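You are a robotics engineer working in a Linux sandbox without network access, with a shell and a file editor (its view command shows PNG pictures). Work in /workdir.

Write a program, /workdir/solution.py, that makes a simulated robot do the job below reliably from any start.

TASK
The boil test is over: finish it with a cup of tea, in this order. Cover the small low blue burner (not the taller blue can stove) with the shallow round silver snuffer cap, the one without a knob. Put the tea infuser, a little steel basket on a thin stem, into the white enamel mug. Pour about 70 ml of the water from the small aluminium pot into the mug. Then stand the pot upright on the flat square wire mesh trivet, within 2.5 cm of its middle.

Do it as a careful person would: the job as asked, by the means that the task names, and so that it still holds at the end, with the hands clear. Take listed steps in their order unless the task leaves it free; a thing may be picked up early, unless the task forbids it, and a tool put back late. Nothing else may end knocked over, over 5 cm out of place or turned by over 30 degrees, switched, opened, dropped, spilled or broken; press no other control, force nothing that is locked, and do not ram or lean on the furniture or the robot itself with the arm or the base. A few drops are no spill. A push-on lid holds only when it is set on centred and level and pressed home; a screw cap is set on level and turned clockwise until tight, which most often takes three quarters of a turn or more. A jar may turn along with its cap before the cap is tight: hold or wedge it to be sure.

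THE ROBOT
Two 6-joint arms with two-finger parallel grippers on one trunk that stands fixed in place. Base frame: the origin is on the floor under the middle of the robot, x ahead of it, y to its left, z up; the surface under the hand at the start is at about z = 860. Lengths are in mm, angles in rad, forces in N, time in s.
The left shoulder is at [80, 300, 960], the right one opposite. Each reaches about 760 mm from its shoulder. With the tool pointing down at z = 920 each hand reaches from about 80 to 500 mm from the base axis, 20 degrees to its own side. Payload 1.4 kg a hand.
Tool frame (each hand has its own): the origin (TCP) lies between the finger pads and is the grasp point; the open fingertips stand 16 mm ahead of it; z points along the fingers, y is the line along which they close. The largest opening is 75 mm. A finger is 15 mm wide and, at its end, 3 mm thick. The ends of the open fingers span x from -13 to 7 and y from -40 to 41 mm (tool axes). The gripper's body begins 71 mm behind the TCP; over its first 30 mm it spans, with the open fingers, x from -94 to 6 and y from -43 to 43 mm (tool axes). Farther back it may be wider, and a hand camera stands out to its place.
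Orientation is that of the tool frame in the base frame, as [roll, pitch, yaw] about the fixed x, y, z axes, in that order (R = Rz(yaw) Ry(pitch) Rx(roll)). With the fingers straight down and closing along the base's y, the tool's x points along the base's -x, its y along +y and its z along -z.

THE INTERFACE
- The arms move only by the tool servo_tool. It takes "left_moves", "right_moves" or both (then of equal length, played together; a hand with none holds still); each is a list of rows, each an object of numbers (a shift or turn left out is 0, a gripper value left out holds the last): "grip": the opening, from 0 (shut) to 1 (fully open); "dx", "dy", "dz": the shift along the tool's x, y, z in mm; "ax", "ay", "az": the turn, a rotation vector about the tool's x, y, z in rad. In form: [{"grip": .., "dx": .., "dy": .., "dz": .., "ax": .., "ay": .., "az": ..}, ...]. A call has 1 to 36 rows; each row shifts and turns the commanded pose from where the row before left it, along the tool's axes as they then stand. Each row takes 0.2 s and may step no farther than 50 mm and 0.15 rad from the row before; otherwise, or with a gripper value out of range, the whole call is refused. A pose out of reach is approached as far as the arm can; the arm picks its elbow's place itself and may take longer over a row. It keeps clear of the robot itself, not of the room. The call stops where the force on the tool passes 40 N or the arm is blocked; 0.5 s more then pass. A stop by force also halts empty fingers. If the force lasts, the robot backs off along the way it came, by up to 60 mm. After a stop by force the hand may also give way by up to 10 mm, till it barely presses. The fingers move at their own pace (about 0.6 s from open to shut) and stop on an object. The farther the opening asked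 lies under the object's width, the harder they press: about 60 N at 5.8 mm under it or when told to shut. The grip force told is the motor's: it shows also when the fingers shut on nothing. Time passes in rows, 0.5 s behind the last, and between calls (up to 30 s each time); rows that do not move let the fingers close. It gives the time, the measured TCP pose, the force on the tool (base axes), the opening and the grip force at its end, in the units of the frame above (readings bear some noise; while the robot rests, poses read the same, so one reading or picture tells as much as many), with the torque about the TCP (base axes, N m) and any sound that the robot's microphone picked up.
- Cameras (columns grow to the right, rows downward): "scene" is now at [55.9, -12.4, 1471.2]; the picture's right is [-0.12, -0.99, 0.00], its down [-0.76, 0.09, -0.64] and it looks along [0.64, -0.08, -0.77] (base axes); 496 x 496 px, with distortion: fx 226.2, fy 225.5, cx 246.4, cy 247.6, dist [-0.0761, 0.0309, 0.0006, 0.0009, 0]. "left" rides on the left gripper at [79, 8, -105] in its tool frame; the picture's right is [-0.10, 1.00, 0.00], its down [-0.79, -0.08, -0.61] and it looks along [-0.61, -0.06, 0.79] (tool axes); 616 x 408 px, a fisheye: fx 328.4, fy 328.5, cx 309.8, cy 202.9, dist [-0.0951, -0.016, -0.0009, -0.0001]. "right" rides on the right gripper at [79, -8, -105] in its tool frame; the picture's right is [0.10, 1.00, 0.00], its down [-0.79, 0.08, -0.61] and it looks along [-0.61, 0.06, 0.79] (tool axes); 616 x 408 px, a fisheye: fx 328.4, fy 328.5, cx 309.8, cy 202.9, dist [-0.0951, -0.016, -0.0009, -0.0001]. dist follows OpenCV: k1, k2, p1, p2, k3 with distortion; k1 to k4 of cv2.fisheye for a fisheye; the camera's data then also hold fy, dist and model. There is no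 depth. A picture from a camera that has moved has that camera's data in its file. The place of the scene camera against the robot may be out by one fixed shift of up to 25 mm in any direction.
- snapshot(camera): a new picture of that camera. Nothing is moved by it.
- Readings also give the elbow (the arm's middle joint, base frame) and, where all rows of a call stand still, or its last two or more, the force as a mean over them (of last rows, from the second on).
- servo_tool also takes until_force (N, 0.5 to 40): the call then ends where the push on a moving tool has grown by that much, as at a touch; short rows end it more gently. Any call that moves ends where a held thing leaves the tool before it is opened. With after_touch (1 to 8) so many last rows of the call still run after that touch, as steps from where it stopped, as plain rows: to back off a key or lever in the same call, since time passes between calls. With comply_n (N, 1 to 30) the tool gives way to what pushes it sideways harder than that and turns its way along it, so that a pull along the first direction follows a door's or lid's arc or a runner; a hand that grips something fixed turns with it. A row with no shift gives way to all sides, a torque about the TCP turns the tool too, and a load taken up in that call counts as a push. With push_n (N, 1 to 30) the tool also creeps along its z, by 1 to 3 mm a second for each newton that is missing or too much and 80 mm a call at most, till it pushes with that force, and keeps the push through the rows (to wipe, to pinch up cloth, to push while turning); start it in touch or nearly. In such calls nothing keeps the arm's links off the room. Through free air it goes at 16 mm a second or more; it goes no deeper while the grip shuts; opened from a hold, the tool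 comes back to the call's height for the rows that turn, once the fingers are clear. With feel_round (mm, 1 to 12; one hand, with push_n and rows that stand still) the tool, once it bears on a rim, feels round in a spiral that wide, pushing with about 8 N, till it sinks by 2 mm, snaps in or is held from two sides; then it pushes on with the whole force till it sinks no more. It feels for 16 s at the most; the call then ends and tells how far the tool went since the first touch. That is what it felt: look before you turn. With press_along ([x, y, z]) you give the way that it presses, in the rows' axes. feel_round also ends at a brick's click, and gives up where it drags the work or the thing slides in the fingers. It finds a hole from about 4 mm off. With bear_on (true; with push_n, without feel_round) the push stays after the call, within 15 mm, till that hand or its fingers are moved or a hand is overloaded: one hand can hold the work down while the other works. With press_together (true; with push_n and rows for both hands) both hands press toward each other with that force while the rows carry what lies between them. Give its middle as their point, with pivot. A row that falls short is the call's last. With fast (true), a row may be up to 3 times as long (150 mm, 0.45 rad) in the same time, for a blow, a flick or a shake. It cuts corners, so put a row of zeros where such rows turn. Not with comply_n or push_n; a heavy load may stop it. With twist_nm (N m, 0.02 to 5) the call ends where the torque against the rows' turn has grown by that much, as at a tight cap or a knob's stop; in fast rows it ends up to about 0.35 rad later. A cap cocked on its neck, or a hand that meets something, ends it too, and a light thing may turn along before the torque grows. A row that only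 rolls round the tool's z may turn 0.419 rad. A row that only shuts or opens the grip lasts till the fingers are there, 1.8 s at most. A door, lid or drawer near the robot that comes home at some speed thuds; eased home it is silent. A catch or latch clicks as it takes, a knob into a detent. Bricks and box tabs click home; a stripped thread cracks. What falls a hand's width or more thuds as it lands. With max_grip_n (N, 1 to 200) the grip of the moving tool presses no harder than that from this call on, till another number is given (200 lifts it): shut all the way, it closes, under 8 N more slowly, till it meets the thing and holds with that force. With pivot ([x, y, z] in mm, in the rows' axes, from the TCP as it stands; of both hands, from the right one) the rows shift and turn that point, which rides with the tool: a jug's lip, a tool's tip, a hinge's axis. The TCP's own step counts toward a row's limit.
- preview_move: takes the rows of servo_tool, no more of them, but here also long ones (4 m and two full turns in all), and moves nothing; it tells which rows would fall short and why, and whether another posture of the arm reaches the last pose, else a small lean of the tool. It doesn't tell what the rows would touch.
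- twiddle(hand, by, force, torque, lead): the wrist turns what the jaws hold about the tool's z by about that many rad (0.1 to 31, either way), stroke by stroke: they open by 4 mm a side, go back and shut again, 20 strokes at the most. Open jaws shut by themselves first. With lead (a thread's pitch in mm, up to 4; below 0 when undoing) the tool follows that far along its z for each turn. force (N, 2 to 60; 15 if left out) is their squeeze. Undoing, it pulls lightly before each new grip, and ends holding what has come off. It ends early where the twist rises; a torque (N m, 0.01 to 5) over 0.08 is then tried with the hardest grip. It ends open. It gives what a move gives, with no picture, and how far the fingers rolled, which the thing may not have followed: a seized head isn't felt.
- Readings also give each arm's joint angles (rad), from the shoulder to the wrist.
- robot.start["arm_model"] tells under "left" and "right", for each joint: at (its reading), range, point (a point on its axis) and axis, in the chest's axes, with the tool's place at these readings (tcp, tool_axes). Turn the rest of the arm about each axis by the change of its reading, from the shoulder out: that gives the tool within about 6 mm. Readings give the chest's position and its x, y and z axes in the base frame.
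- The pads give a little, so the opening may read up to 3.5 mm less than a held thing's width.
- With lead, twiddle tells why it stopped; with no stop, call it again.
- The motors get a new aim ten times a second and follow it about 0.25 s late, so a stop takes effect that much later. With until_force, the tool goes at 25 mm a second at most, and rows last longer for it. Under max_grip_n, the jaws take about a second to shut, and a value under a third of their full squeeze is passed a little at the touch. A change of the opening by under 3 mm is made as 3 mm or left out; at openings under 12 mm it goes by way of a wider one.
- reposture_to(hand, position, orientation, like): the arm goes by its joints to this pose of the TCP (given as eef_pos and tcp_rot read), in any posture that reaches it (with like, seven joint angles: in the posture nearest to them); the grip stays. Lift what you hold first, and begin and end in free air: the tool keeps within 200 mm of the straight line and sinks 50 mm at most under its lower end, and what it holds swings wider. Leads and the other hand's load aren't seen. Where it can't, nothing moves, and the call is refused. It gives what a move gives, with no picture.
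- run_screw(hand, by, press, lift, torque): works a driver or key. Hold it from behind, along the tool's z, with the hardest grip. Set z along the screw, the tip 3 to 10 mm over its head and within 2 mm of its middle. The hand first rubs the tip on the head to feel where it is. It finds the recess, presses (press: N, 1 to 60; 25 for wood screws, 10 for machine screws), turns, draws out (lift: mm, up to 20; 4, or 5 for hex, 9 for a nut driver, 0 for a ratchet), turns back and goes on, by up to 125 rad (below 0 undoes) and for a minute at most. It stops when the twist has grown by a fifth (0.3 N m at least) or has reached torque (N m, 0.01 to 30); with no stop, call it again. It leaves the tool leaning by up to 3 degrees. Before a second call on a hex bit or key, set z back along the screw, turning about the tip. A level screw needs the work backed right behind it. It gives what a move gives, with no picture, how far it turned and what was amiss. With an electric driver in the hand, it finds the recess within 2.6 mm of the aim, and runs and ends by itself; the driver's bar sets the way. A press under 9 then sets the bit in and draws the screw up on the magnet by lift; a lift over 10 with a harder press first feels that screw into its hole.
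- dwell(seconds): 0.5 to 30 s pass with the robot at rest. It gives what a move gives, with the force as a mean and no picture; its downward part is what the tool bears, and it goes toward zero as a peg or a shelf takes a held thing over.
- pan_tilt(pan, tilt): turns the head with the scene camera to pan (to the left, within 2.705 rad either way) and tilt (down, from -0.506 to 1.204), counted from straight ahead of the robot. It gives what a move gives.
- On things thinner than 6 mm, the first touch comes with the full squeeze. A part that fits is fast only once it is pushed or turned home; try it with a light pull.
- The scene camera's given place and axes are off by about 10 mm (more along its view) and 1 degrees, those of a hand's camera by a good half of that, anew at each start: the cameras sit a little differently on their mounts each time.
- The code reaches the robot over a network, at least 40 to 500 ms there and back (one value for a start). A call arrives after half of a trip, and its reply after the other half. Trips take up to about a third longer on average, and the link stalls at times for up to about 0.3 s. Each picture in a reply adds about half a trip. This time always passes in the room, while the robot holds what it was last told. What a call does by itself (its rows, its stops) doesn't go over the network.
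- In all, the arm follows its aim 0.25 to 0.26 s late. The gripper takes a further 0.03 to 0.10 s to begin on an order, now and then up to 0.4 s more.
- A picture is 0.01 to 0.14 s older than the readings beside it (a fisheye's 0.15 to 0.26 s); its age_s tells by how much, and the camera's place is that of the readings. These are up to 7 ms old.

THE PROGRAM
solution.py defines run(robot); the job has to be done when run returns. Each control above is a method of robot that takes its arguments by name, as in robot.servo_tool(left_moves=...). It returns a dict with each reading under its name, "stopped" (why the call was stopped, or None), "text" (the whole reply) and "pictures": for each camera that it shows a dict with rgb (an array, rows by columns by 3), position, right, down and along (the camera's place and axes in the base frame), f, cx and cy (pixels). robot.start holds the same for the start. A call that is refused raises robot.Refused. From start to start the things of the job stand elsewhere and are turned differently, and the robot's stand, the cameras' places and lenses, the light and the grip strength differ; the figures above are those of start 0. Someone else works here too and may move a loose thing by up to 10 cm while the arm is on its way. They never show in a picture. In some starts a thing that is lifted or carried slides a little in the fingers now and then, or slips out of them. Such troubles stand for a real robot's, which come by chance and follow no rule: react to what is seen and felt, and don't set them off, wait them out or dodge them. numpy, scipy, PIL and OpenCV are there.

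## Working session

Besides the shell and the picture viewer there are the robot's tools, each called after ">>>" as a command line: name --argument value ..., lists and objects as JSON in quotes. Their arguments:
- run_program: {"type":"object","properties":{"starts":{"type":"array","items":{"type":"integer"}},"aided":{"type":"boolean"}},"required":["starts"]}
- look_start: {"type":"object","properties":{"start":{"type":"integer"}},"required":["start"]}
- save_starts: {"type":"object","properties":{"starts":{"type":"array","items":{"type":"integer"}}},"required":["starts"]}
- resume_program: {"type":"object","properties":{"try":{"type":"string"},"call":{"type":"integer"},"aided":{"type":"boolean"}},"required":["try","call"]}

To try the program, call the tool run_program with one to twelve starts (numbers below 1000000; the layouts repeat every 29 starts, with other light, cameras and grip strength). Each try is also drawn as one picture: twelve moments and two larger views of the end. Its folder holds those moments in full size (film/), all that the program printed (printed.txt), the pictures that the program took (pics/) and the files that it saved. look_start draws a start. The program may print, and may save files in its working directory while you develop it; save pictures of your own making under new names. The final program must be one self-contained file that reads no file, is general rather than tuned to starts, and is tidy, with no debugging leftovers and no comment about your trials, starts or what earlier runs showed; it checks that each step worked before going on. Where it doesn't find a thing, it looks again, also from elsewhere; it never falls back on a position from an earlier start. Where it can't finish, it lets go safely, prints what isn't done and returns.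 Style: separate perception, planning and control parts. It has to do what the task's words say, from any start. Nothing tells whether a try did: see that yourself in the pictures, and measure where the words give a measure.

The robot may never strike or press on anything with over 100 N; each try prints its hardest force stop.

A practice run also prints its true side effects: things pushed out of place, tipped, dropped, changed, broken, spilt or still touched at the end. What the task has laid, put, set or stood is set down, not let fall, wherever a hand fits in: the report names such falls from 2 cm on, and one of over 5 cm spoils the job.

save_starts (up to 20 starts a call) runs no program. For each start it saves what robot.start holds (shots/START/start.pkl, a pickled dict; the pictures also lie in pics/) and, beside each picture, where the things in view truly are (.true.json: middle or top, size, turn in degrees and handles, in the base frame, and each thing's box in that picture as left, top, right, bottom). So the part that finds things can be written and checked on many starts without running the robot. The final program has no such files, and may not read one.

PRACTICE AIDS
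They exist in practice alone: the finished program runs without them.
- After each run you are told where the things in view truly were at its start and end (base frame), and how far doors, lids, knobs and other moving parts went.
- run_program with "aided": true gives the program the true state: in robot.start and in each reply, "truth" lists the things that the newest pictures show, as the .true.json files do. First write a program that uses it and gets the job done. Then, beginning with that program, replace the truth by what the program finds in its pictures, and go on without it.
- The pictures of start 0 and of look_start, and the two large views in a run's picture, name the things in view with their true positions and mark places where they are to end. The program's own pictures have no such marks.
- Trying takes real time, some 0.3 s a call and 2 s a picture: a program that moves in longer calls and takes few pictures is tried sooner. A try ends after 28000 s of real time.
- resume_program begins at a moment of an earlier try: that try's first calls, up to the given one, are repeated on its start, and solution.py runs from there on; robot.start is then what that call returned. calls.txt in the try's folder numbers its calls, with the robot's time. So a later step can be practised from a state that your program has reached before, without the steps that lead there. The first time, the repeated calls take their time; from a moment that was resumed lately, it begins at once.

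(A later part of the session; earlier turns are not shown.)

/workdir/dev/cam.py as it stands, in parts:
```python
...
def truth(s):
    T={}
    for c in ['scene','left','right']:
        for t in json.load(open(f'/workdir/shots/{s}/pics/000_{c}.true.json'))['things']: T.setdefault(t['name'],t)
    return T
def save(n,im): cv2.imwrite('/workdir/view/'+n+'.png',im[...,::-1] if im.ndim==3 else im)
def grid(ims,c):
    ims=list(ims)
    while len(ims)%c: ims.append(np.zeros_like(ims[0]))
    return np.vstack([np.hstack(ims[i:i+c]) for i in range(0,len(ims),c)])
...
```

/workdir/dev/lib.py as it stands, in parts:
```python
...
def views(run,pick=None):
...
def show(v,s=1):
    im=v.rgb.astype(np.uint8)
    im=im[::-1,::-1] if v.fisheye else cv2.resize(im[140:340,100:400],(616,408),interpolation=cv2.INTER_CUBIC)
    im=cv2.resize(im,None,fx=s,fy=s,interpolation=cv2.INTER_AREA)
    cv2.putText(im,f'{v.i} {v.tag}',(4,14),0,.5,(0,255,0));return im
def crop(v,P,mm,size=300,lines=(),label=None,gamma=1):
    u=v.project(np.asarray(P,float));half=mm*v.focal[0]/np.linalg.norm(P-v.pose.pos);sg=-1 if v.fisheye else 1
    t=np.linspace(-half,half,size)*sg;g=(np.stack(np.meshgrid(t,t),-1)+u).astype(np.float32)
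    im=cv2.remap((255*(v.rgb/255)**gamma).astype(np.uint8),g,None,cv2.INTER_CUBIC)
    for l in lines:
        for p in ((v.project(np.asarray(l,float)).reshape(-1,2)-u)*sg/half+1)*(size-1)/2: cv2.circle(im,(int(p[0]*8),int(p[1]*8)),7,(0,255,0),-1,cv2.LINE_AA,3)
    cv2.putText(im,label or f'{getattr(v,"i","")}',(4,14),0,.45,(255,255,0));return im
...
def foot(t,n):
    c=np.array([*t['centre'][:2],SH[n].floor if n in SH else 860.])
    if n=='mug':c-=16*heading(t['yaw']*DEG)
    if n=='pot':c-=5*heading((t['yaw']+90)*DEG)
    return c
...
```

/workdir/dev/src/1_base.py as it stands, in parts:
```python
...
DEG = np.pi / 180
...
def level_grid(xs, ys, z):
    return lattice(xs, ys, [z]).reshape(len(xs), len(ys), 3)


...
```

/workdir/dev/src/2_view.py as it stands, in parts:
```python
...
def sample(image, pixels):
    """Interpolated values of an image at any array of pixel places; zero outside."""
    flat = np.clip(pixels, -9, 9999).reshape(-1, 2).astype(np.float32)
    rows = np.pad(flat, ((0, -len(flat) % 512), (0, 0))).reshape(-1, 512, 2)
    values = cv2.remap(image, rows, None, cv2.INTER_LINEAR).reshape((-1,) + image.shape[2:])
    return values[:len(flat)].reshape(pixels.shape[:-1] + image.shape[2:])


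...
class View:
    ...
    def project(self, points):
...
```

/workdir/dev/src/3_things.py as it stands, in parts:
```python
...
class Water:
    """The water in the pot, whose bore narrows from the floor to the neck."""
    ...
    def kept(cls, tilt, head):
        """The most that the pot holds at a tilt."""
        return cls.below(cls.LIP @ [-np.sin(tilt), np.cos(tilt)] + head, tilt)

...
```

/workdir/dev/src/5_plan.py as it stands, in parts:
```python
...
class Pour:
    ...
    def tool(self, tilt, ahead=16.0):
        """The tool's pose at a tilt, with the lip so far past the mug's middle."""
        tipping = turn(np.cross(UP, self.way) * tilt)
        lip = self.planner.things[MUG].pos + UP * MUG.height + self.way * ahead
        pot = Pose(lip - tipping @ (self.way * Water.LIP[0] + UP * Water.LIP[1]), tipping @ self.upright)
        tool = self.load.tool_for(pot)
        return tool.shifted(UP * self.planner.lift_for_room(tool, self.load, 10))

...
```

```bash
cd /workdir/dev && cat src/7_job.py src/devtools.py; cat build.sh
```

```text
# ======================================================================================
# Control: looking, picking and placing
# ======================================================================================

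class Hands:
    """The two arms at the bench; one works while the other waits at its side."""

    # Poses of the left hand (x, y, z, lean, swing, roll; angles in degrees); those of the right one are mirrored.
    PARK = (300, 430, 1060, 8, 0, 0)
    OVER_BARE_WOOD = [(400, 320, 1030, 0, 0, 0), (330, 240, 1030, 0, 30, 0), (300, 120, 1040, 0, 0, 0)]
    OVERVIEWS = [(350, 170, 1080, 2, 0, 0), (440, 20, 1030, 15, 20, -20)]
    FAR_VIEWS = [(590, 130, 1080, 30, -15, 15), (480, 250, 1140, 35, -20, 0), (560, 60, 1020, 35, 10, 10)]

    def __init__(self, robot):
        self.robot, self.world = robot, World()
        self.bench = BenchMap(dict(scene=np.r_[[14.0] * 3, [0.7 * DEG] * 3],
                                   left=Kinematics.ERROR_SPREADS, right=Kinematics.ERROR_SPREADS))
        chest = np.array(robot.start["chest position"])
        self.arms = {side: Arm(robot, ArmModel(side, Kinematics(robot.start["arm_model"][side], chest), self.bench))
                     for side in ("left", "right")}
        self.arm, self.taken_at = self.arms["left"], None

    @property
    def planner(self):
        return Planner(self.arm.model, self.world.at, [self.arm.load.shape] if self.arm.load else [])

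    def planners(self):
        return [Planner(arm.model, self.world.at) for arm in self.arms.values()]

    # ---- moving

    def rise(self):
        self.arm.follow(self.planner.way_up(self.arm.pose, self.arm.load)[1:])

    def travel(self, pose):
        """Takes the empty hand to a pose, over the top of all the things."""
        self.rise()
        way = self.planner.way_up(pose)[::-1]
        self.arm.swing_to(way[0])
        self.arm.follow(way[1:], 100)

    def go(self, station):
        x, y, z, lean, swing, roll = station
        sign = self.arm.sign
        self.travel(self.arm.model.easy_pose(np.array([x, y * sign, z]), lean * DEG, swing * sign * DEG, roll * sign * DEG))

    def use(self, side):
        if side != self.arm.side:
            self.go(self.PARK)
            self.arm = self.arms[side]

    def carry(self, pose):
        route = self.planner.route(self.arm.pose, pose, self.arm.load)
        if route is None:
            raise Setback(f"there is no clear way for the {self.arm.load.shape.name}")
        self.arm.follow(route, 80)
        self.check_grip()

    # ---- looking

    def prepare(self):
        """Learns where the cameras and hands truly are, and finds the things."""
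        for side in self.arms:
            self.use(side)
            self.arm.follow([self.arm.model.easy_pose(self.arm.pose.pos + UP * rise) for rise in range(20, 130, 20)], 80)
            found = []
            for station in self.OVER_BARE_WOOD:
                self.go(station)
                found.append(find_mount(self.arm.picture(), self.arm.read, self.arm.gap))
                print("mount", side, round(found[-1][0], 2), found[-1][1].pos)  #DEV
                if found[-1][0] > 0.85:
                    break
            self.arm.model.mount = max(found, key=lambda one: one[0])[1]
        self.use("left")
        self.bench.add(self.bench.balance(View("scene", self.robot.snapshot(camera="scene")["pictures"]["scene"])))
        DEV.view(self.bench.tops[0].view)  #DEV
        views = self.survey(self.OVERVIEWS + self.FAR_VIEWS)
        for side in self.arms: print("belief", side, (self.bench.belief[side][0][:19] / DEG).round(2))  #DEV
        for shape in (MUG, POT, BURNER, CAP, INFUSER, TRIVET):
            if not self.world.search(shape, views):
                self.search(shape)

    def located_view(self):
        view = self.arm.look()
        ok = self.bench.locate(view)  #DEV
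        print(f" v{len(DEV.views) - 1}", self.arm.side, ok, *view.info)  #DEV
        return view  #DEV
        self.bench.locate(view)
        return view

    def survey(self, stations):
        views = []
        for side, station in product(sorted(self.arms, key=self.arm.side.__ne__), stations):
            self.use(side)
            self.go(station)
            views.append(self.located_view())
        return views

    def search(self, shape):
        for stations in (self.OVERVIEWS, self.OVER_BARE_WOOD + self.FAR_VIEWS[1:]):
            if self.world.search(shape, self.survey(stations)):
                return
        raise Trouble(f"the {shape.name} isn't to be seen")

    def observe(self, view):
        """Brings the things' places up to date; gives those that the view shows."""
        held = self.arm.load and self.arm.load.shape
        seen = [shape for shape in self.world.loose() if shape is not held and self.world.track(shape, view)]
        print(f"  v{len(DEV.views) - 1}", " | ".join(DEV.tracks)); DEV.tracks.clear()  #DEV
        return seen

    def close_view(self, shape, swing=0.0):
        """A view from above of the thing's place, by the nearer hand that can take one."""
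        place = self.world.at[shape].apply(UP * shape.height / 2)
        for planner in sorted(self.planners(), key=lambda one: apart(one.model.kin.base, place) - 120 * (one.model is self.arm.model)):
            pose = planner.viewpoint(place, np.hypot(shape.radius, shape.height / 2), swing)
            if pose:
                self.use(planner.model.side)
                self.travel(pose)
                return self.located_view()
        raise Trouble(f"the {shape.name} is too far away")

    def inspect(self, shape):
        """Finds the thing anew from close by, and gives that view."""
        for _ in range(4):
            supposed = self.world.at[shape]
            view = self.close_view(shape)
            if shape not in self.observe(view):
                self.search(shape)
            elif apart(self.world.at[shape].pos, supposed.pos) < 15:
                self.world.doubtful.discard(shape)
                return view
        raise Trouble(f"the {shape.name} can't be made out")

    def glance(self):
        self.go(self.OVERVIEWS[0])
        self.observe(self.arm.look())

    # ---- handling

    def check_grip(self):
        low, high = GRASP_STYLES[self.arm.load.shape].gaps
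        if not low < self.arm.gap < high:
            raise Setback(f"the {self.arm.load.shape.name} isn't in the hand")

    def check_load(self):
        """Measures how the load sits in the fingers; gives the view."""
        arm, shape = self.arm, self.arm.load.shape
        view = arm.look()
        self.check_grip()
        supposed = arm.pose @ arm.load.pose
        fit, seen = shape.pinpoint(view.whole(), supposed, hinge=arm.pose.R[:, 1])
        print(f"  v{len(DEV.views) - 1} load {fit:.2f} gap {arm.gap}", ((seen - supposed).reshape(2, 3) @ arm.pose.R / [[1], [DEG]]).round(1).ravel()[:5], DEV.cmp(shape, seen))  #DEV
        if fit > World.SEEN:
            arm.load = Load(shape, arm.pose.inverse() @ seen)
        self.world.at[shape] = arm.pose @ arm.load.pose
        return view

    def confirm(self, target):
        """Measures the load and what is under it in one view."""
        view, supposed = self.check_load(), self.world.at[target]
        fit, seen = target.pinpoint(self.world.unhidden(view, target), supposed)
        print(f"  confirm {fit:.2f}", seen.pos - supposed.pos, DEV.cmp(target, seen))  #DEV
        if fit < World.SEEN or np.linalg.norm(seen.pos - supposed.pos) > 14:
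            self.world.doubtful.add(target)
            raise Setback(f"the {target.name} isn't under the {self.arm.load.shape.name}")
        return seen

    def pick(self, shape, planner, tool):
        self.use(planner.model.side)
        arm, supposed = self.arm, self.world.at[shape]
        print(f"pick {shape.name} c{DEV.calls} {arm.side} lean {np.arccos(-tool.z[2]) / DEG:.0f} swing {wrap(bearing(tool.z) - planner.model.outward(tool.pos)) / DEG:.0f}", DEV.plan)  #DEV
        ready = planner.backed_off(tool)
        self.travel(ready)
        arm.settle(ready, within=3)
        view = arm.look()
        fit, seen = shape.pinpoint(view, supposed)
        print(f"  v{len(DEV.views) - 1} ready {fit:.2f}", seen.pos - supposed.pos, DEV.cmp(shape, seen))  #DEV
        if fit < World.SEEN or np.linalg.norm(seen.pos - supposed.pos) > 11:
            self.observe(view)
            raise Setback(f"the {shape.name} isn't where it was")
        tool = tool.shifted(seen.pos - supposed.pos)
        arm.settle(tool.shifted(-22 * tool.z))
        arm.settle(tool)
        arm.grip(0, GRASP_STYLES[shape].force)
        print("  shut", arm.gap, (arm.pose - tool)[:3], "lag", (arm.command - arm.read)[:3], DEV.cmp(shape, seen))  #DEV
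        held = arm.pose.inverse() @ seen
        arm.load, self.taken_at = Load(shape, Pose(held.pos * [1, 0, 1], held.R)), seen
        self.check_grip()
        arm.settle(planner.drawn_in(tool.shifted(15 * UP)) or tool, within=4)
        self.check_load()

    def bring_to(self, target, pose_at_target):
        """Carries the load to a pose that depends on the target's place, following the target if it is moved."""
        for _ in range(4):
            supposed, pose = self.world.at[target], pose_at_target()
            for stop in (self.planner.lookout(pose, self.arm.load, target), pose):
                if np.linalg.norm(stop.pos - self.arm.pose.pos) > 5:
                    self.carry(stop)
                    self.arm.settle(stop, within=3)
                    view = self.check_load()
                    lost = target not in self.observe(view) and self.world.in_sight(target, view) > 0.7
                    if lost:
                        raise Setback(f"the {target.name} isn't where it was")
                    if apart(self.world.at[target].pos, supposed.pos) > 10:
                        break
            else:
                return
        raise Setback(f"the {target.name} doesn't stay in its place")

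    def setting(self, foot):
        tool = self.planner.best_setting(self.arm.load, foot)
        if tool is None:
            raise Setback(f"the {self.arm.load.shape.name} can't be set down there as it is held")
        return tool

    def over(self, foot):
        return self.setting(foot).shifted(UP * GRASP_STYLES[self.arm.load.shape].descent)

    def lower(self, foot):
        """Lowers the load, as it is turned, till it stands at the place under it."""
        arm = self.arm
        tool = arm.load.tool_for(Pose(foot, turn(UP * bearing((arm.pose @ arm.load.pose).R[:, 0]))))
        descent = GRASP_STYLES[arm.load.shape].descent
        for height in (descent - 8, 10):
            if arm.settle(tool.shifted(UP * height), speed=40) > 6:
                raise Setback(f"something is under the {arm.load.shape.name}")
        arm.settle(tool.shifted(-2 * UP), tries=2, speed=25)
        print("  down", (arm.pose - tool)[:3], "lag", (arm.command - arm.read)[:3]); self.check_load()  #DEV

    def release(self, floor):
        arm = self.arm
        self.world.at[arm.load.shape] = (arm.pose @ arm.load.pose).levelled(floor)
        arm.load = None
        arm.follow([arm.pose])
        arm.grip(arm.gap + 15)
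        arm.follow([self.planner.backed_off(arm.pose) or arm.pose], 50)
        arm.grip(OPENING)

    def put_down(self, foot):
        self.carry(self.over(foot))
        self.check_load()
        self.lower(foot)
        self.release(foot[2])

    def level(self):
        """Turns a tipped load upright."""
        arm = self.arm
        axis = (arm.pose @ arm.load.pose).z
        if axis[2] < np.cos(15 * DEG):
            arm.follow([arm.pose + np.r_[18 * UP, unit(np.cross(axis, UP)) * np.arccos(axis[2])]], 110)

    def let_go(self):
        """Stands what the hand still holds back where it came from."""
        arm, load = self.arm, self.arm.load
        if load:
            self.world.doubtful.add(load.shape)
            arm.play([arm.command] * 3)
            if arm.gap > GRASP_STYLES[load.shape].gaps[0]:
                self.level()
                tool = load.tool_for(self.taken_at)
                if apart(arm.pose.pos, tool.pos) > 10:
                    arm.follow(self.planner.route(arm.pose, tool, load) or self.planner.high_route(arm.pose, tool, load), 60)
                arm.settle(tool, tries=3)
            self.release(load.shape.floor)
        elif arm.gap < OPENING - 3:
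            arm.grip(OPENING)

    def shift(self, shape):
        """Stands a thing at a free place that is easy to reach."""
        for foot in self.planner.free_places(shape)[:24:4]:
            choice = choose_grasp(self.planners(), shape, lambda planner, load, room: planner.setting(load, foot, room), far=True)
            if choice:
                print("shift", shape.name, foot)  #DEV
                self.pick(shape, *choice)
                return self.put_down(foot)
        raise Trouble(f"the {shape.name} is out of reach")

    def take(self, shape, usable):
        """Picks a thing up so that it can be used; where that can't be done, first makes it easier to get at."""
        for _ in range(3):
            self.inspect(shape)
            choice = choose_grasp(self.planners(), shape, usable)
            if choice:
                return self.pick(shape, *choice)
            in_the_way = shape is CAP and min(apart(self.world.at[INFUSER].pos, self.world.at[one].pos) for one in (CAP, BURNER)) < 190
            if in_the_way:
                self.inspect(INFUSER)
            self.shift(INFUSER if in_the_way else shape)
        raise Trouble(f"there is no way to take the {shape.name}")


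# ======================================================================================
# Control: the job
# ======================================================================================

class Job:
    """Each step does its work and then checks it; one that hasn't worked raises Setback and is begun again."""

    WANTED, TOO_LITTLE = 70.0, 62.0
    TRIES = 6
    CAP_SEAT, MUG_FLOOR = 8.0, 3.5

    def __init__(self, robot):
        self.hands = Hands(robot)
        self.world, self.at = self.hands.world, self.hands.world.at
        self.poured, self.before_pour = 0.0, None

    def attempt(self, step):
        for tries_left in reversed(range(self.TRIES)):
            try:
                self.hands.let_go()
                for shape in filter(self.world.doubtful.__contains__, self.world.loose()):
                    self.hands.inspect(shape)
                return step()
            except Setback as setback:
                print("SETBACK", DEV.calls, setback)  #DEV
                if not tries_left:
                    raise

    def snuff(self):
        def seat():
            return self.at[BURNER].pos + UP * self.CAP_SEAT

        hands = self.hands
        hands.take(CAP, lambda planner, load, room: planner.setting(load, seat(), room))
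        hands.bring_to(BURNER, lambda: hands.over(seat()))
        hands.lower(hands.confirm(BURNER).pos + UP * self.CAP_SEAT)
        hands.release(seat()[2])
        uncovered = self.world.track(BURNER, hands.inspect(CAP), sight=0)
        print("  END", self.at[CAP].pos - self.at[BURNER].pos, DEV.tracks.pop(), DEV.say("cap"), DEV.say("burner"))  #DEV
        if uncovered or apart(self.at[CAP].pos, self.at[BURNER].pos) > 14:
            raise Setback("the cap isn't on the burner")
        self.world.join(BURNER, CAP)

    def infuse(self):
        def seat():
            return self.at[MUG].pos + UP * self.MUG_FLOOR + out_of_stream

        hands = self.hands
        hands.glance()
        pouring = choose_grasp(hands.planners(), POT, self.can_serve(75 * DEG))
        out_of_stream = -17 * heading((pouring[0] if pouring else hands.arms["right"]).model.outward(self.at[MUG].pos))
        hands.take(INFUSER, lambda planner, load, room: planner.setting(load, seat(), room))
        hands.bring_to(MUG, lambda: hands.over(seat()))
        hands.lower(seat())
        hands.release(seat()[2])
        seen = self.world.track(INFUSER, hands.inspect(MUG), sight=0)
        print("  END", DEV.tracks.pop(), DEV.say("infuser"), DEV.say("mug"))  #DEV
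        if not seen or apart(self.at[INFUSER].pos, self.at[MUG].pos) > MUG.radius - INFUSER.radius:
            raise Setback("the infuser isn't in the mug")
        self.world.join(INFUSER, MUG)

    def trivet_top(self):
        return self.at[TRIVET].pos + UP * TRIVET.height

    def can_serve(self, tilt):
        return lambda planner, load, room: (planner.setting(load, self.trivet_top(), room)
                                            and (not tilt or next(planner.pours(load, tilt), None)))

    def measure_pot(self):
        """The volume in the pot, or None if no two views agree on it; also finds its handle, and the trivet."""
        views, volumes = [], []
        for swing in np.array([0, 25, -25, 12, -12, 40, -40]) * DEG:
            views.append(self.hands.close_view(POT, swing) if swing else self.hands.inspect(POT))
            clarity, volume = Water.measure(views[-1], POT.pinpoint(views[-1], self.at[POT])[1])
            print(f"  water {clarity:.2f} {volume:.1f}", end="")  #DEV
            volumes += [volume] * int(clarity > 0.35)
            agreeing = [volume for volume in volumes if abs(volume - np.median(volumes)) < 3]
            if len(views) > 2 and len(agreeing) > 1:
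                break
        self.at[POT] = POT.with_handle(views, self.at[POT])
        print(" handle", round(bearing(self.at[POT].R[:, 0]) / DEG) - 120, DEV.say("pot"))  #DEV
        if apart(self.at[POT].pos, self.at[TRIVET].pos) < TRIVET.radius:
            self.world.track(TRIVET, views[0], sight=0)
            print("  END", DEV.tracks.pop(), self.at[POT].pos - self.at[TRIVET].pos, DEV.say("trivet"))  #DEV
        return np.mean(agreeing) if len(agreeing) > 1 else None

    def pour(self, volume, last_tilt):
        def best():
            plan = next(hands.planner.pours(arm.load, last_tilt), None)
            if plan is None:
                raise Setback("the pot can't be poured as it is held")
            return plan

        hands, arm = self.hands, self.hands.arm
        first_tilt = Water.tilt_keeping(volume, head=-3)
        hands.bring_to(MUG, lambda: best().tool(0))
        plan = best()
        print(f"pour c{DEV.calls} {first_tilt / DEG:.1f} {last_tilt / DEG:.1f} way {bearing(plan.way) / DEG:.0f} hand {bearing(plan.tool(0).z) / DEG:.0f}")  #DEV
        hands.carry(plan.tool(0))
        arm.follow([plan.tool(tilt) for tilt in np.linspace(0, first_tilt, 6)], 60)
        arm.settle(plan.tool(first_tilt))
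        things = {**self.at, MUG: hands.confirm(MUG)}
        plan = Pour(Planner(arm.model, things, [POT]), arm.load, plan.upright, plan.way)
        arm.settle(plan.tool(first_tilt))
        self.before_pour = volume
        arm.play([arm.aim(tool) for tool in plan.stroke(first_tilt, last_tilt)])
        hands.check_load()  #DEV
        hands.level()

    def serve(self):
        """Pours what is still missing and stands the pot on the trivet, till both are seen to be done."""
        hands = self.hands
        for _ in range(4):
            volume = self.measure_pot()
            if self.before_pour is not None:
                self.poured = self.WANTED if volume is None else self.poured + self.before_pour - volume
                print("  POURED", self.poured)  #DEV
                self.before_pour = None
            enough = self.poured > self.TOO_LITTLE
            if enough and apart(self.at[POT].pos, self.at[TRIVET].pos) < 16:
                DEV.tag = "after"; hands.close_view(MUG)  #DEV
                return
            if not enough and volume is None:
                raise Setback("the water in the pot can't be made out")
            tilt = 0 if enough else Water.tilt_keeping(volume + self.poured - self.WANTED)
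            hands.take(POT, self.can_serve(tilt))
            if tilt:
                self.pour(volume, tilt)
            hands.bring_to(TRIVET, lambda: hands.over(self.trivet_top()))
            hands.lower(self.trivet_top())
            hands.release(self.trivet_top()[2])
        raise Trouble(f"{self.poured:.0f} ml are poured")


def run(robot):
    job = Job(robot)
    steps = [("find the things", job.hands.prepare), ("cover the burner", job.snuff),
             ("put the infuser into the mug", job.infuse), ("pour the water and stand the pot on the trivet", job.serve)]
    try:
        while steps:
            DEV.tag = steps[0][0][:5]; print("==", steps[0][0], DEV.calls, DEV.t)  #DEV
            job.attempt(steps[0][1])
            steps.pop(0)
    except (Trouble, robot.Refused) as trouble:
        print(f"Not done: {'; '.join(name for name, _ in steps)} ({trouble})")
    try:
        job.hands.let_go()
        job.hands.go(Hands.PARK)
    except (Trouble, robot.Refused) as trouble:
        print(f"Not done: take the hands clear ({trouble})")
_run = run  #DEV
def run(robot): DEV.run(_run, robot)  #DEV
import pickle, sys, time, os
np.set_printoptions(precision=2, suppress=True, linewidth=200)
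class Dev:
    def __init__(s): s.views=[]; s.truth={}; s.tag=''; s.calls=0; s.t=0; s.tracks=[]; s.offs=[]; s.lag=[]
    def wrap(s, robot):
        class W:
            def __getattr__(w, k):
                f=getattr(robot,k)
                if k in('start','Refused'): return f
                def call(**a):
                    r=f(**a); s.calls+=1; s.t=r.get('t',s.t)
                    for t in r.get('truth') or []: s.truth[t['name']]=t
                    for l in r['text'].split('\n'):
                        if 'sound' in l.lower() or 'heard' in l.lower(): print('  SOUND',l)
                    return r
                return call
        for t in robot.start.get('truth') or []: s.truth[t['name']]=t
        return W()
    N=dict(cap='silver snuffer cap',burner='small blue burner',infuser='steel tea infuser',mug='enamel mug',pot='aluminium pot',trivet='square mesh trivet')
    def at(s,n):
        t=s.truth[s.N[n]]; return np.array([*t['centre'][:2],t['foot_top_z'][0]],float)
    def say(s,n):
        t=s.truth.get(s.N[n]); return t and f"{n} {t['centre']} yaw {t['yaw']} tilt {t['tilt']} z {t['foot_top_z']}"
    def cmp(s,shape,pose):
        n=shape.name.split()[-1];t=s.truth.get(s.N[n])
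        if not t: return ''
        c=np.array(t['centre'],float)-dict(mug=16,pot=5).get(n,0)*heading((t['yaw']+90*(n=='pot'))*DEG)
        return f"vs truth {(pose.apply(UP*shape.height/2)-c).round(1)} tilt {np.arccos(min(pose.z[2],1))/DEG:.1f}/{t['tilt']}"
    def view(s, v, arm=None):
        v.tag=s.tag; v.truth={k:s.truth.get(n) for k,n in s.N.items()}; v.call=s.calls; v.t=s.t
        v.clear0=v.clear>0
        if arm: v.gap=arm.gap; v.mount=arm.model.mount; v.tool=arm.pose; v.load=arm.load and arm.load.shape.name; v.held=arm.load and arm.load.pose
        s.views.append(v)
    def dump(s):
        P=lambda p:(p.pos,p.R)
        out=[{k:(P(x) if isinstance(x,Pose) else x) for k,x in vars(v).items() if k in('camera','focal','centre','dist','fisheye','pose','read','error_basis','tag','truth','call','t','gap','mount','tool','load','held')}|dict(rgb=cv2.imencode('.png',v.rgb.astype(np.uint8))[1],clear=np.packbits(v.clear0)) for v in s.views]
        pickle.dump(s.lag,open('lag.pkl','wb'));pickle.dump(out,open('views.pkl','wb'))
    def run(s, main, robot):
        out=sys.stdout
        with open('log.txt','w') as f:
            sys.stdout=f
            try: main(s.wrap(robot))
            except BaseException:
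                import traceback; traceback.print_exc(file=f); print('CRASH',traceback.format_exc()[-600:],file=out)
            finally: sys.stdout=out; s.dump()
DEV=Dev()
#!/bin/bash
cd /workdir/dev
if [ "$1" = final ]; then cat src/[1-9]*.py | grep -v '#DEV$' > ../solution.py
else cat src/1_base.py src/devtools.py src/[2-9]*.py $1 > ../solution.py; fi
python3 -m py_compile ../solution.py && wc -l ../solution.py
```

```bash
cd /workdir/dev && cat lib.py ed.py sm.py lg.sh | head -120; ls ../runs | tail -8; grep -n -A40 "^pour c" ../runs/019_start11/log.txt | cut -c1-190 | head -60
```

```text
import glob,os,sys,json,pickle,time
os.environ['OMP_NUM_THREADS']='1';os.environ['OPENBLAS_NUM_THREADS']='1'
for _f in ['/workdir/dev/src/1_base.py','/workdir/dev/src/devtools.py']+sorted(glob.glob('/workdir/dev/src/[2-9]*.py')):
    exec(compile(open(_f).read(),_f,'exec'))
from cam import save,grid,start,truth
def views(run,pick=None):
    out=[];B=BenchMap({})
    for i,d in enumerate(pickle.load(open(sorted(glob.glob(f'/workdir/runs/{run}'))[0]+'/views.pkl','rb'))):
        if pick and not pick(i,d) and d['camera'] in B.wood: continue
        v=View.__new__(View);v.__dict__.update(d);v.i=i
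        v.rgb=cv2.imdecode(d['rgb'],1).astype(np.float32);v.clear=np.unpackbits(d['clear']).reshape(v.rgb.shape[:2]).astype(np.float32)
        for k in('pose','read','mount','tool','held'):
            if d.get(k):setattr(v,k,Pose(*d[k]))
        B.balance(v)
        if not pick or pick(i,d): out.append(v)
    return out
def show(v,s=1):
    im=v.rgb.astype(np.uint8)
    im=im[::-1,::-1] if v.fisheye else cv2.resize(im[140:340,100:400],(616,408),interpolation=cv2.INTER_CUBIC)
    im=cv2.resize(im,None,fx=s,fy=s,interpolation=cv2.INTER_AREA)
    cv2.putText(im,f'{v.i} {v.tag}',(4,14),0,.5,(0,255,0));return im
def crop(v,P,mm,size=300,lines=(),label=None,gamma=1):
    u=v.project(np.asarray(P,float));half=mm*v.focal[0]/np.linalg.norm(P-v.pose.pos);sg=-1 if v.fisheye else 1
    t=np.linspace(-half,half,size)*sg;g=(np.stack(np.meshgrid(t,t),-1)+u).astype(np.float32)
    im=cv2.remap((255*(v.rgb/255)**gamma).astype(np.uint8),g,None,cv2.INTER_CUBIC)
    for l in lines:
        for p in ((v.project(np.asarray(l,float)).reshape(-1,2)-u)*sg/half+1)*(size-1)/2: cv2.circle(im,(int(p[0]*8),int(p[1]*8)),7,(0,255,0),-1,cv2.LINE_AA,3)
    cv2.putText(im,label or f'{getattr(v,"i","")}',(4,14),0,.45,(255,255,0));return im
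SH=dict(cap=CAP,burner=BURNER,pot=POT,mug=MUG,infuser=INFUSER,trivet=TRIVET)
def foot(t,n):
    c=np.array([*t['centre'][:2],SH[n].floor if n in SH else 860.])
    if n=='mug':c-=16*heading(t['yaw']*DEG)
    if n=='pot':c-=5*heading((t['yaw']+90)*DEG)
    return c
def over(v,S,p,size=300,mm=None,label=None,gamma=.8):
    return crop(v,p.apply(UP*S.height/2),mm or max(S.radius*1.45,S.height*.62),size,[facing(l,v,p.pos[None],p.z) for l in S.lines],label,gamma)
BY={S.name:S for S in SH.values()}
class F:
    def __init__(s,n):
        import glob; s.p=glob.glob(f'/workdir/dev/src/{n}*')[0]; s.s=open(s.p).read()
    def rep(s,a,b):
        assert s.s.count(a)==1,(s.s.count(a),a); s.s=s.s.replace(a,b); open(s.p,'w').write(s.s); return s
    def cut(s,a,b,new):
        i=s.s.index(a);j=s.s.index(b,i+1) if b else len(s.s); s.s=s.s[:i]+new+s.s[j:]; open(s.p,'w').write(s.s); return s
import sys,glob,re
for d in sorted(glob.glob(f'/workdir/runs/{sys.argv[1]}*')):
    L=open(d+'/log.txt').read();print('##',d.split('/')[-1],'search',*re.findall(r'search .*? (\d\.\d\d)',L),'unlocated',len(re.findall(r' v\d+ \w+ False',L)),'mount',*re.findall(r'mount \w+ (\S+)',L))
    o=[]
    for l in L.split('\n'):
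        l=re.sub(r' +',' ',l).replace('[ ','[').replace(' ]',']').replace('.0,',',').replace('.0]',']')
        if m:=re.search(r'v(\d+) (ready) (\S+) (\[.*?\])',l): o.append(f'rdy {m[3]} {m[4]}')
        elif m:=re.search(r'confirm (\S+) (\[.*?\])',l): o.append(f'cfm {m[1]} {m[2]}')
        elif m:=re.search(r'v(\d+) load (\S+) gap (\S+) \[(.*?)\]',l):
            x=[float(t) for t in m[4].split()];o.append(f'L{m[2][1:]}'+(f' v{m[1]}{x}' if max(map(abs,x))>3 else ''))
        elif m:=re.match(r' (shut \S+|down) (\[.*?\])',l):
            x=[float(t) for t in m[2][1:-1].split()]
            if max(map(abs,x))>3: o.append(m[1]+m[2])
        elif re.match(r'pick|shift|pour|SETBACK|Not done| STOP| SOUND| POURED|\w*Error',l): o.append(l.strip()[:150].replace('lean ','l').replace('swing ','s'))
        elif l.startswith(' water'): o.append(l.replace(' water ',' w')[:130])
        elif l.startswith(' END'): o.append(re.sub(r' yaw \S+','',l.strip()))
        elif l.startswith('==') and o: print(' ',' ; '.join(o));o=[]
    print(' ',' ; '.join(o))
#!/bin/bash
for d in /workdir/runs/$1*; do echo "#### $(basename $d)"; sed -n '/== cover/,$p' $d/log.txt | grep -v '^ v[0-9]* .* True' | sed 's/  */ /g;s/\[ /[/g;s/ \]/]/g' | cut -c1-${2:-200}; done
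016_start5
017_start5
018_start34
018_start5
019_start1
019_start11
019_start18
019_start34
112:pour c248 34.2 73.6 way 50 hand -5
113-   settle -4.5 3.6 [-0.6  0.2 -0.8] 0.4 sag 10.3
114-  v40 load 0.26 gap 62.5 [ 0.3 -0.3 -0.3  0.   0.7] vs truth [-1.3 -4.3 -0.9] tilt 34.7/34
115-  confirm 0.48 [-4.6   0.53  2.82] vs truth [-2.5 -5.5  2.8] tilt 0.0/0
116-   settle 8.9 2.4 [-0.8  0.1  1.7] 0.3 sag 20.0
117-  v41 load 0.27 gap 62.0 [ 1.2 -0.3  0.5  0.   2.6] vs truth [-3.9 -8.5 -2.9] tilt 50.7/49
118-   settle -18.7 [1.3 0.2 1.7] 0.4 sag 1.5
119-  v42 load 0.35 gap 62.0 [ 1.4 -0.2 -0.9  0.   0.7] vs truth [-0.1 -4.5 -1.2] tilt 1.0/1
120-  v42 mug 0.56 [-2  1] | tri 0.62 [-2  1]
121-   settle [-1.5  0.   0.7] 0.4 sag 1.5
122-  v43 load 0.40 gap 62.0 [-0.3 -0.1  0.  -0.  -0.4] vs truth [-0.6 -5.4 -0.2] tilt 0.6/1
123-  v43 mug 0.53 [-5  2] | tri 0.70 [0 0]
124-   settle [-1.2  0.1  0.4] 0.3 sag 1.5
125-   settle [-1.4 -0.1 -0.3] 0.4 sag 1.5
126-   settle -1.4 [-1.6  0.2 -1.3] 0.5 sag 0.1
127-  down [ 1.6  -0.25 -0.69] lag [-0.25  1.49 -1.23]
128-  v44 load 0.37 gap 62.0 [ 0.2 -0.3  0.1 -0.   1.5] vs truth [ 0.4 -5.3 -1.5] tilt 1.2/1
129- v45 left True 1325 1934 [ 0.4  0.7 -0.1  0.1  0.1  0.1] 1
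130-  v45 mug 0.79 [-5  2] | pot 0.81 [3 0]
131-  water 0.59 21.3 v46 left True 912 1695 [ 0.1  0.7  0.4 -0.   0.   0. ] 1
132-  water 0.63 17.9 v47 left True 991 1399 [ 0.1 -0.4 -0.4  0.1  0.   0.1] 1
133-  water 0.66 19.6 handle -195 pot [548.0, 125.0, 891.0] yaw 170.0 tilt 0 z [862.0, 921.0]
134-  END tri 0.72 [1 0] [ 3.67 -0.77  2.  ] trivet [545.0, 130.0, 861.0] yaw -90.0 tilt 0 z [860.0, 862.0]
135-  POURED 81.94509486168069
136- v48 left True 1160 2056 [ 0.3 -0.1 -0.9  0.2  0.   0.1] 1
```

```bash
cd /workdir/dev && cat > t1.py <<'E'
from lib import *
V=views('019_start11',lambda i,d:i in(33,34,40,41,45,47,48) or 30<=i<=34)
ims=[]
for v in V:
    n='mug' if v.i in(48,41) else 'pot'
    t=v.truth[n]
    ims.append(crop(v,np.array(t['centre'],float),60 if v.i!=48 else 110,300,label=f'{v.i}'))
save('a',grid(ims,5))
for h in (0,2,3,4,5.8): print(h,[round(Water.kept(t*DEG,h),1) for t in (55,60,66,68,70,72,74,76,80)])
E
python3 t1.py
```

```text
0 [np.float64(52.3), np.float64(40.6), np.float64(28.6), np.float64(25.0), np.float64(21.7), np.float64(18.5), np.float64(15.6), np.float64(12.8), np.float64(8.0)]
2 [np.float64(59.5), np.float64(47.2), np.float64(34.4), np.float64(30.6), np.float64(27.0), np.float64(23.5), np.float64(20.3), np.float64(17.3), np.float64(11.7)]
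3 [np.float64(63.3), np.float64(50.7), np.float64(37.5), np.float64(33.6), np.float64(29.8), np.float64(26.3), np.float64(22.9), np.float64(19.7), np.float64(14.0)]
4 [np.float64(67.2), np.float64(54.2), np.float64(40.7), np.float64(36.7), np.float64(32.8), np.float64(29.1), np.float64(25.6), np.float64(22.4), np.float64(16.3)]
5.8 [np.float64(74.2), np.float64(60.8), np.float64(46.7), np.float64(42.5), np.float64(38.4), np.float64(34.5), np.float64(30.9), np.float64(27.4), np.float64(20.9)]
```

View /workdir/view/a.png

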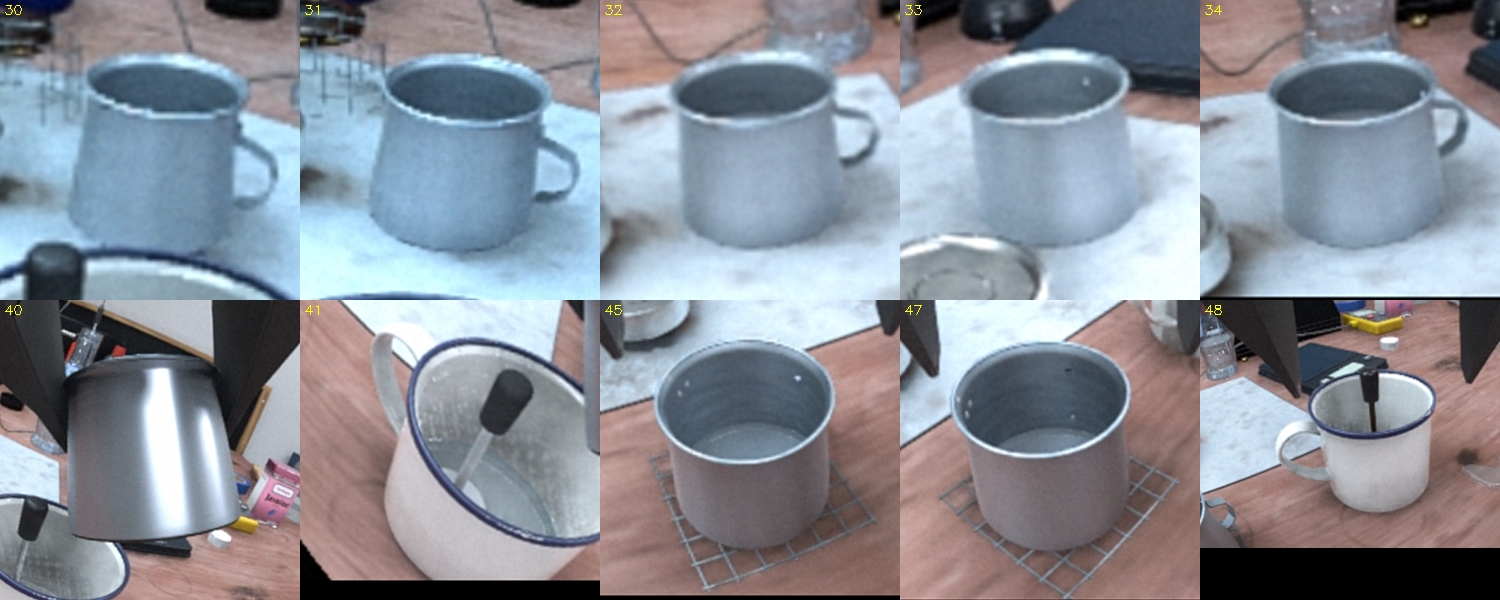

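```bash
cd /workdir/dev && cat > t1.py <<'E'
from lib import *
V=views('019_start11',lambda i,d:i in(2,3,35,36,37,38,39,40,41,42,43,48))
ims=[]
m=foot(V[-1].truth['mug'],'mug');print(m)
for v in V:
    ims.append(show(v,.62))
save('a',grid(ims,4))
E
python3 t1.py; sed -n '90,112p' ../runs/019_start11/log.txt | cut -c1-170
```

```text
[555.86 -39.45 860.  ]
 v31 right True 715 1168 [ 0.1 -0.5 -0.4 -0.1  0.1  0.3] 2
  v31 pot 0.72 [2 0] | snu 0.62 [2 6] | tri 0.75 [0 0]
  water 0.22 93.2 v32 left True 811 1533 [-1.  -0.9 -0.7  0.2  0.  -0.2] 4
  water 0.73 100.8 v33 left True 1316 2242 [ 0.3  0.6  0.1 -0.  -0.   0. ] 0
  water 0.32 88.5 v34 left True 868 1441 [-0.1  0.1 -0.1  0.  -0.  -0.1] 0
  water 0.74 102.3 handle -198 pot [734.0, 50.0, 891.0] yaw 159.0 tilt 0 z [862.0, 920.0]
 v35 left True 819 1416 [ 0.  -0.5 -0.4  0.1  0.  -0.1] 1
  v35 pot 0.65 [0 0] | snu 0.79 [0 0]
pick pot c210 left lean 64 swing -10 (13, 34)
   settle -3.6 -2.9 [ 1.  -0.8  2.3] 0.1 sag -6.5
  v36 ready 0.61 [-0.02  0.01 -0.37] vs truth [-0.3 -7.2 -0.5] tilt 0.0/0
   settle 1.6 1.6 2.1 [ 0.3  0.9 -0.3] 0.2 sag -1.3
   settle -2.0 -2.7 2.3 7.8 [-0.5 -0.8  1.2] 0.4 sag 4.2
  shut 62.5 [ 0.55  0.75 -1.19] lag [1.97 1.53 5.36] vs truth [-0.3 -8.2 -0.5] tilt 0.0/0
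   settle 14.6 8.3 5.2 7.9 9.7 7.7 [1.7 1.  8.9] 0.7 sag 20.0
  v37 load 0.33 gap 62.5 [-2.4 -0.3 -0.1 -0.  -0.7] vs truth [-0.3 -8.5  2.2] tilt 1.7/1
   settle -7.6 -5.1 [ 1.9 -0.3  0. ] 0.8 sag 7.1
  v38 load 0.37 gap 62.5 [ 0.7  0.4 -0.7  0.   1.1] vs truth [-0.2 -3.8  2. ] tilt 0.7/1
  v38 mug 0.56 [ 6 -2] | snu 0.64 [0 2]
   settle 1.2 3.1 [-0.5  0.5 -1. ] 0.5 sag 11.2
  v39 load 0.41 gap 62.5 [-0.4  0.3  0.2 -0.  -0.8] vs truth [-0.9 -3.8  2.4] tilt 0.1/0
  v39 snu 0.69 [2 5]
pour c248 34.2 73.6 way 50 hand -5
```

View /workdir/view/a.png

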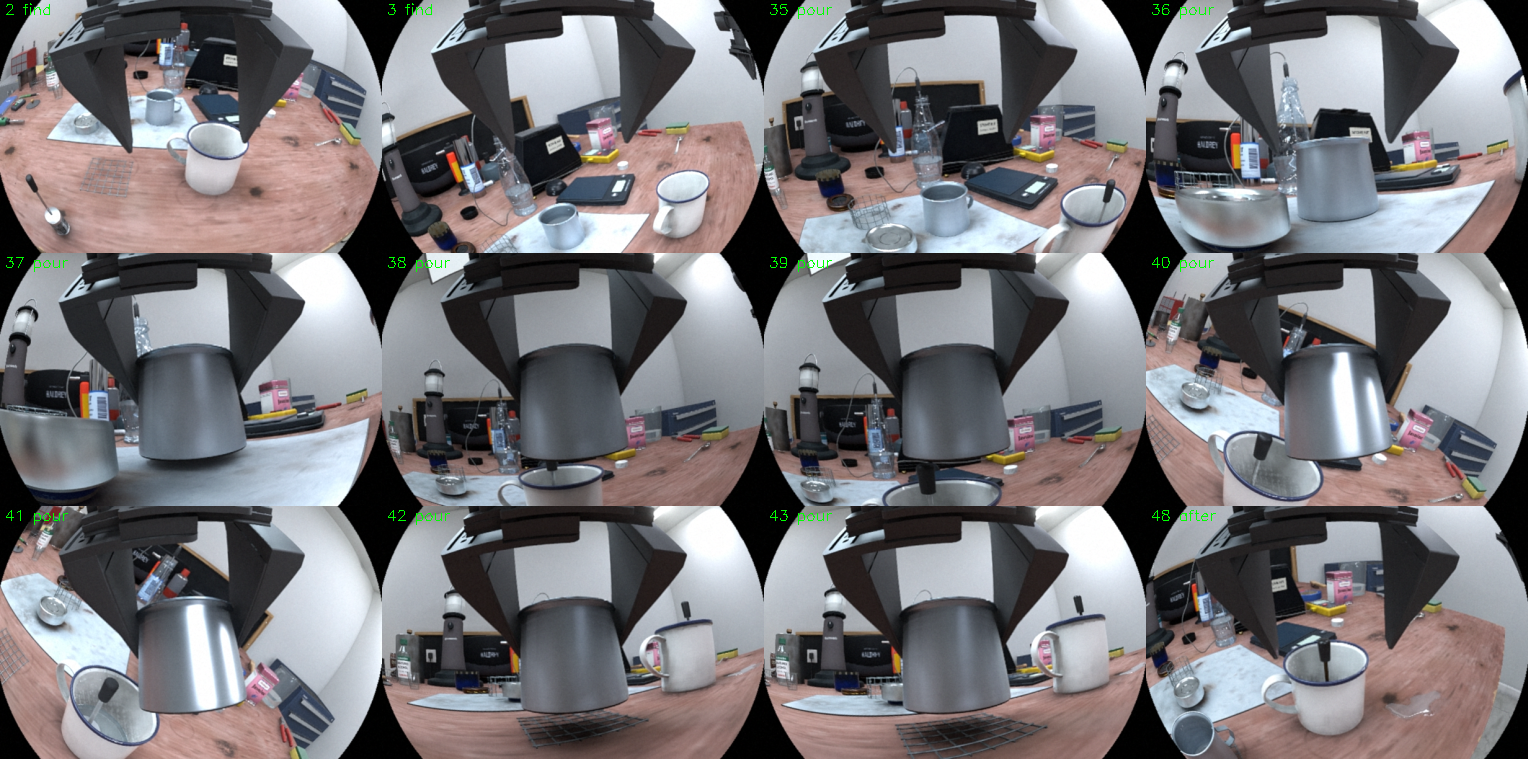

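```bash
cd /workdir/dev && cat > t1.py <<'E'
from lib import *
V=views('019_start11',lambda i,d:i in(2,40,41,48))
ims=[]
m=foot(V[-1].truth['mug'],'mug');print(m)
for v in V:
    g=level_grid(m[0]+np.arange(150,-150,-.8),m[1]+np.arange(100,-200,-.8),860)
    im=sample(v.rgb,v.project(g)).astype(np.uint8).copy()
    cv2.circle(im,(125,187),int(40/.8),(0,255,0),1)
    if v.held:
        p=v.tool@v.held; print(v.i,p.pos-m,p.z)
    ims.append(im)
save('a',grid(ims,4))
E
python3 t1.py; ls ../runs/019_start11 ../runs/019_start11/film; sed -n '250,275p' ../runs/019_start11/calls.txt | cut -c1-120
```

```text
[555.86 -39.45 860.  ]
40 [-24.54 -39.4  124.81] [0.36 0.44 0.83]
41 [-28.46 -43.14 138.1 ] [0.47 0.59 0.65]
../runs/019_start11:
calls.txt
film
film.png
lag.pkl
log.txt
pics
printed.txt
solution.py
views.pkl

../runs/019_start11/film:
00_0s.png
01_17s.png
02_45s.png
03_87s.png
04_109s.png
05_139s.png
06_173s.png
07_216s.png
08_272s.png
09_360s.png
10_454s.png
11_534s.png
250 431.3 s servo_tool
251 434.1 s servo_tool
252 436.1 s servo_tool
253 438.3 s servo_tool
254 439.3 s servo_tool
255 439.6 s snapshot
256 442.6 s servo_tool
257 444.6 s servo_tool
258 446.6 s servo_tool
259 453.1 s servo_tool
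260 454.1 s servo_tool
261 455.9 s snapshot
262 459.7 s servo_tool
263 465.2 s servo_tool
264 467.2 s servo_tool
265 469.4 s servo_tool
266 470.4 s servo_tool
267 470.8 s snapshot
268 473.6 s servo_tool
269 475.6 s servo_tool
270 476.7 s servo_tool
271 477.0 s snapshot
272 479.8 s servo_tool
273 482.5 s servo_tool
274 485.0 s servo_tool
275 487.0 s servo_tool
```

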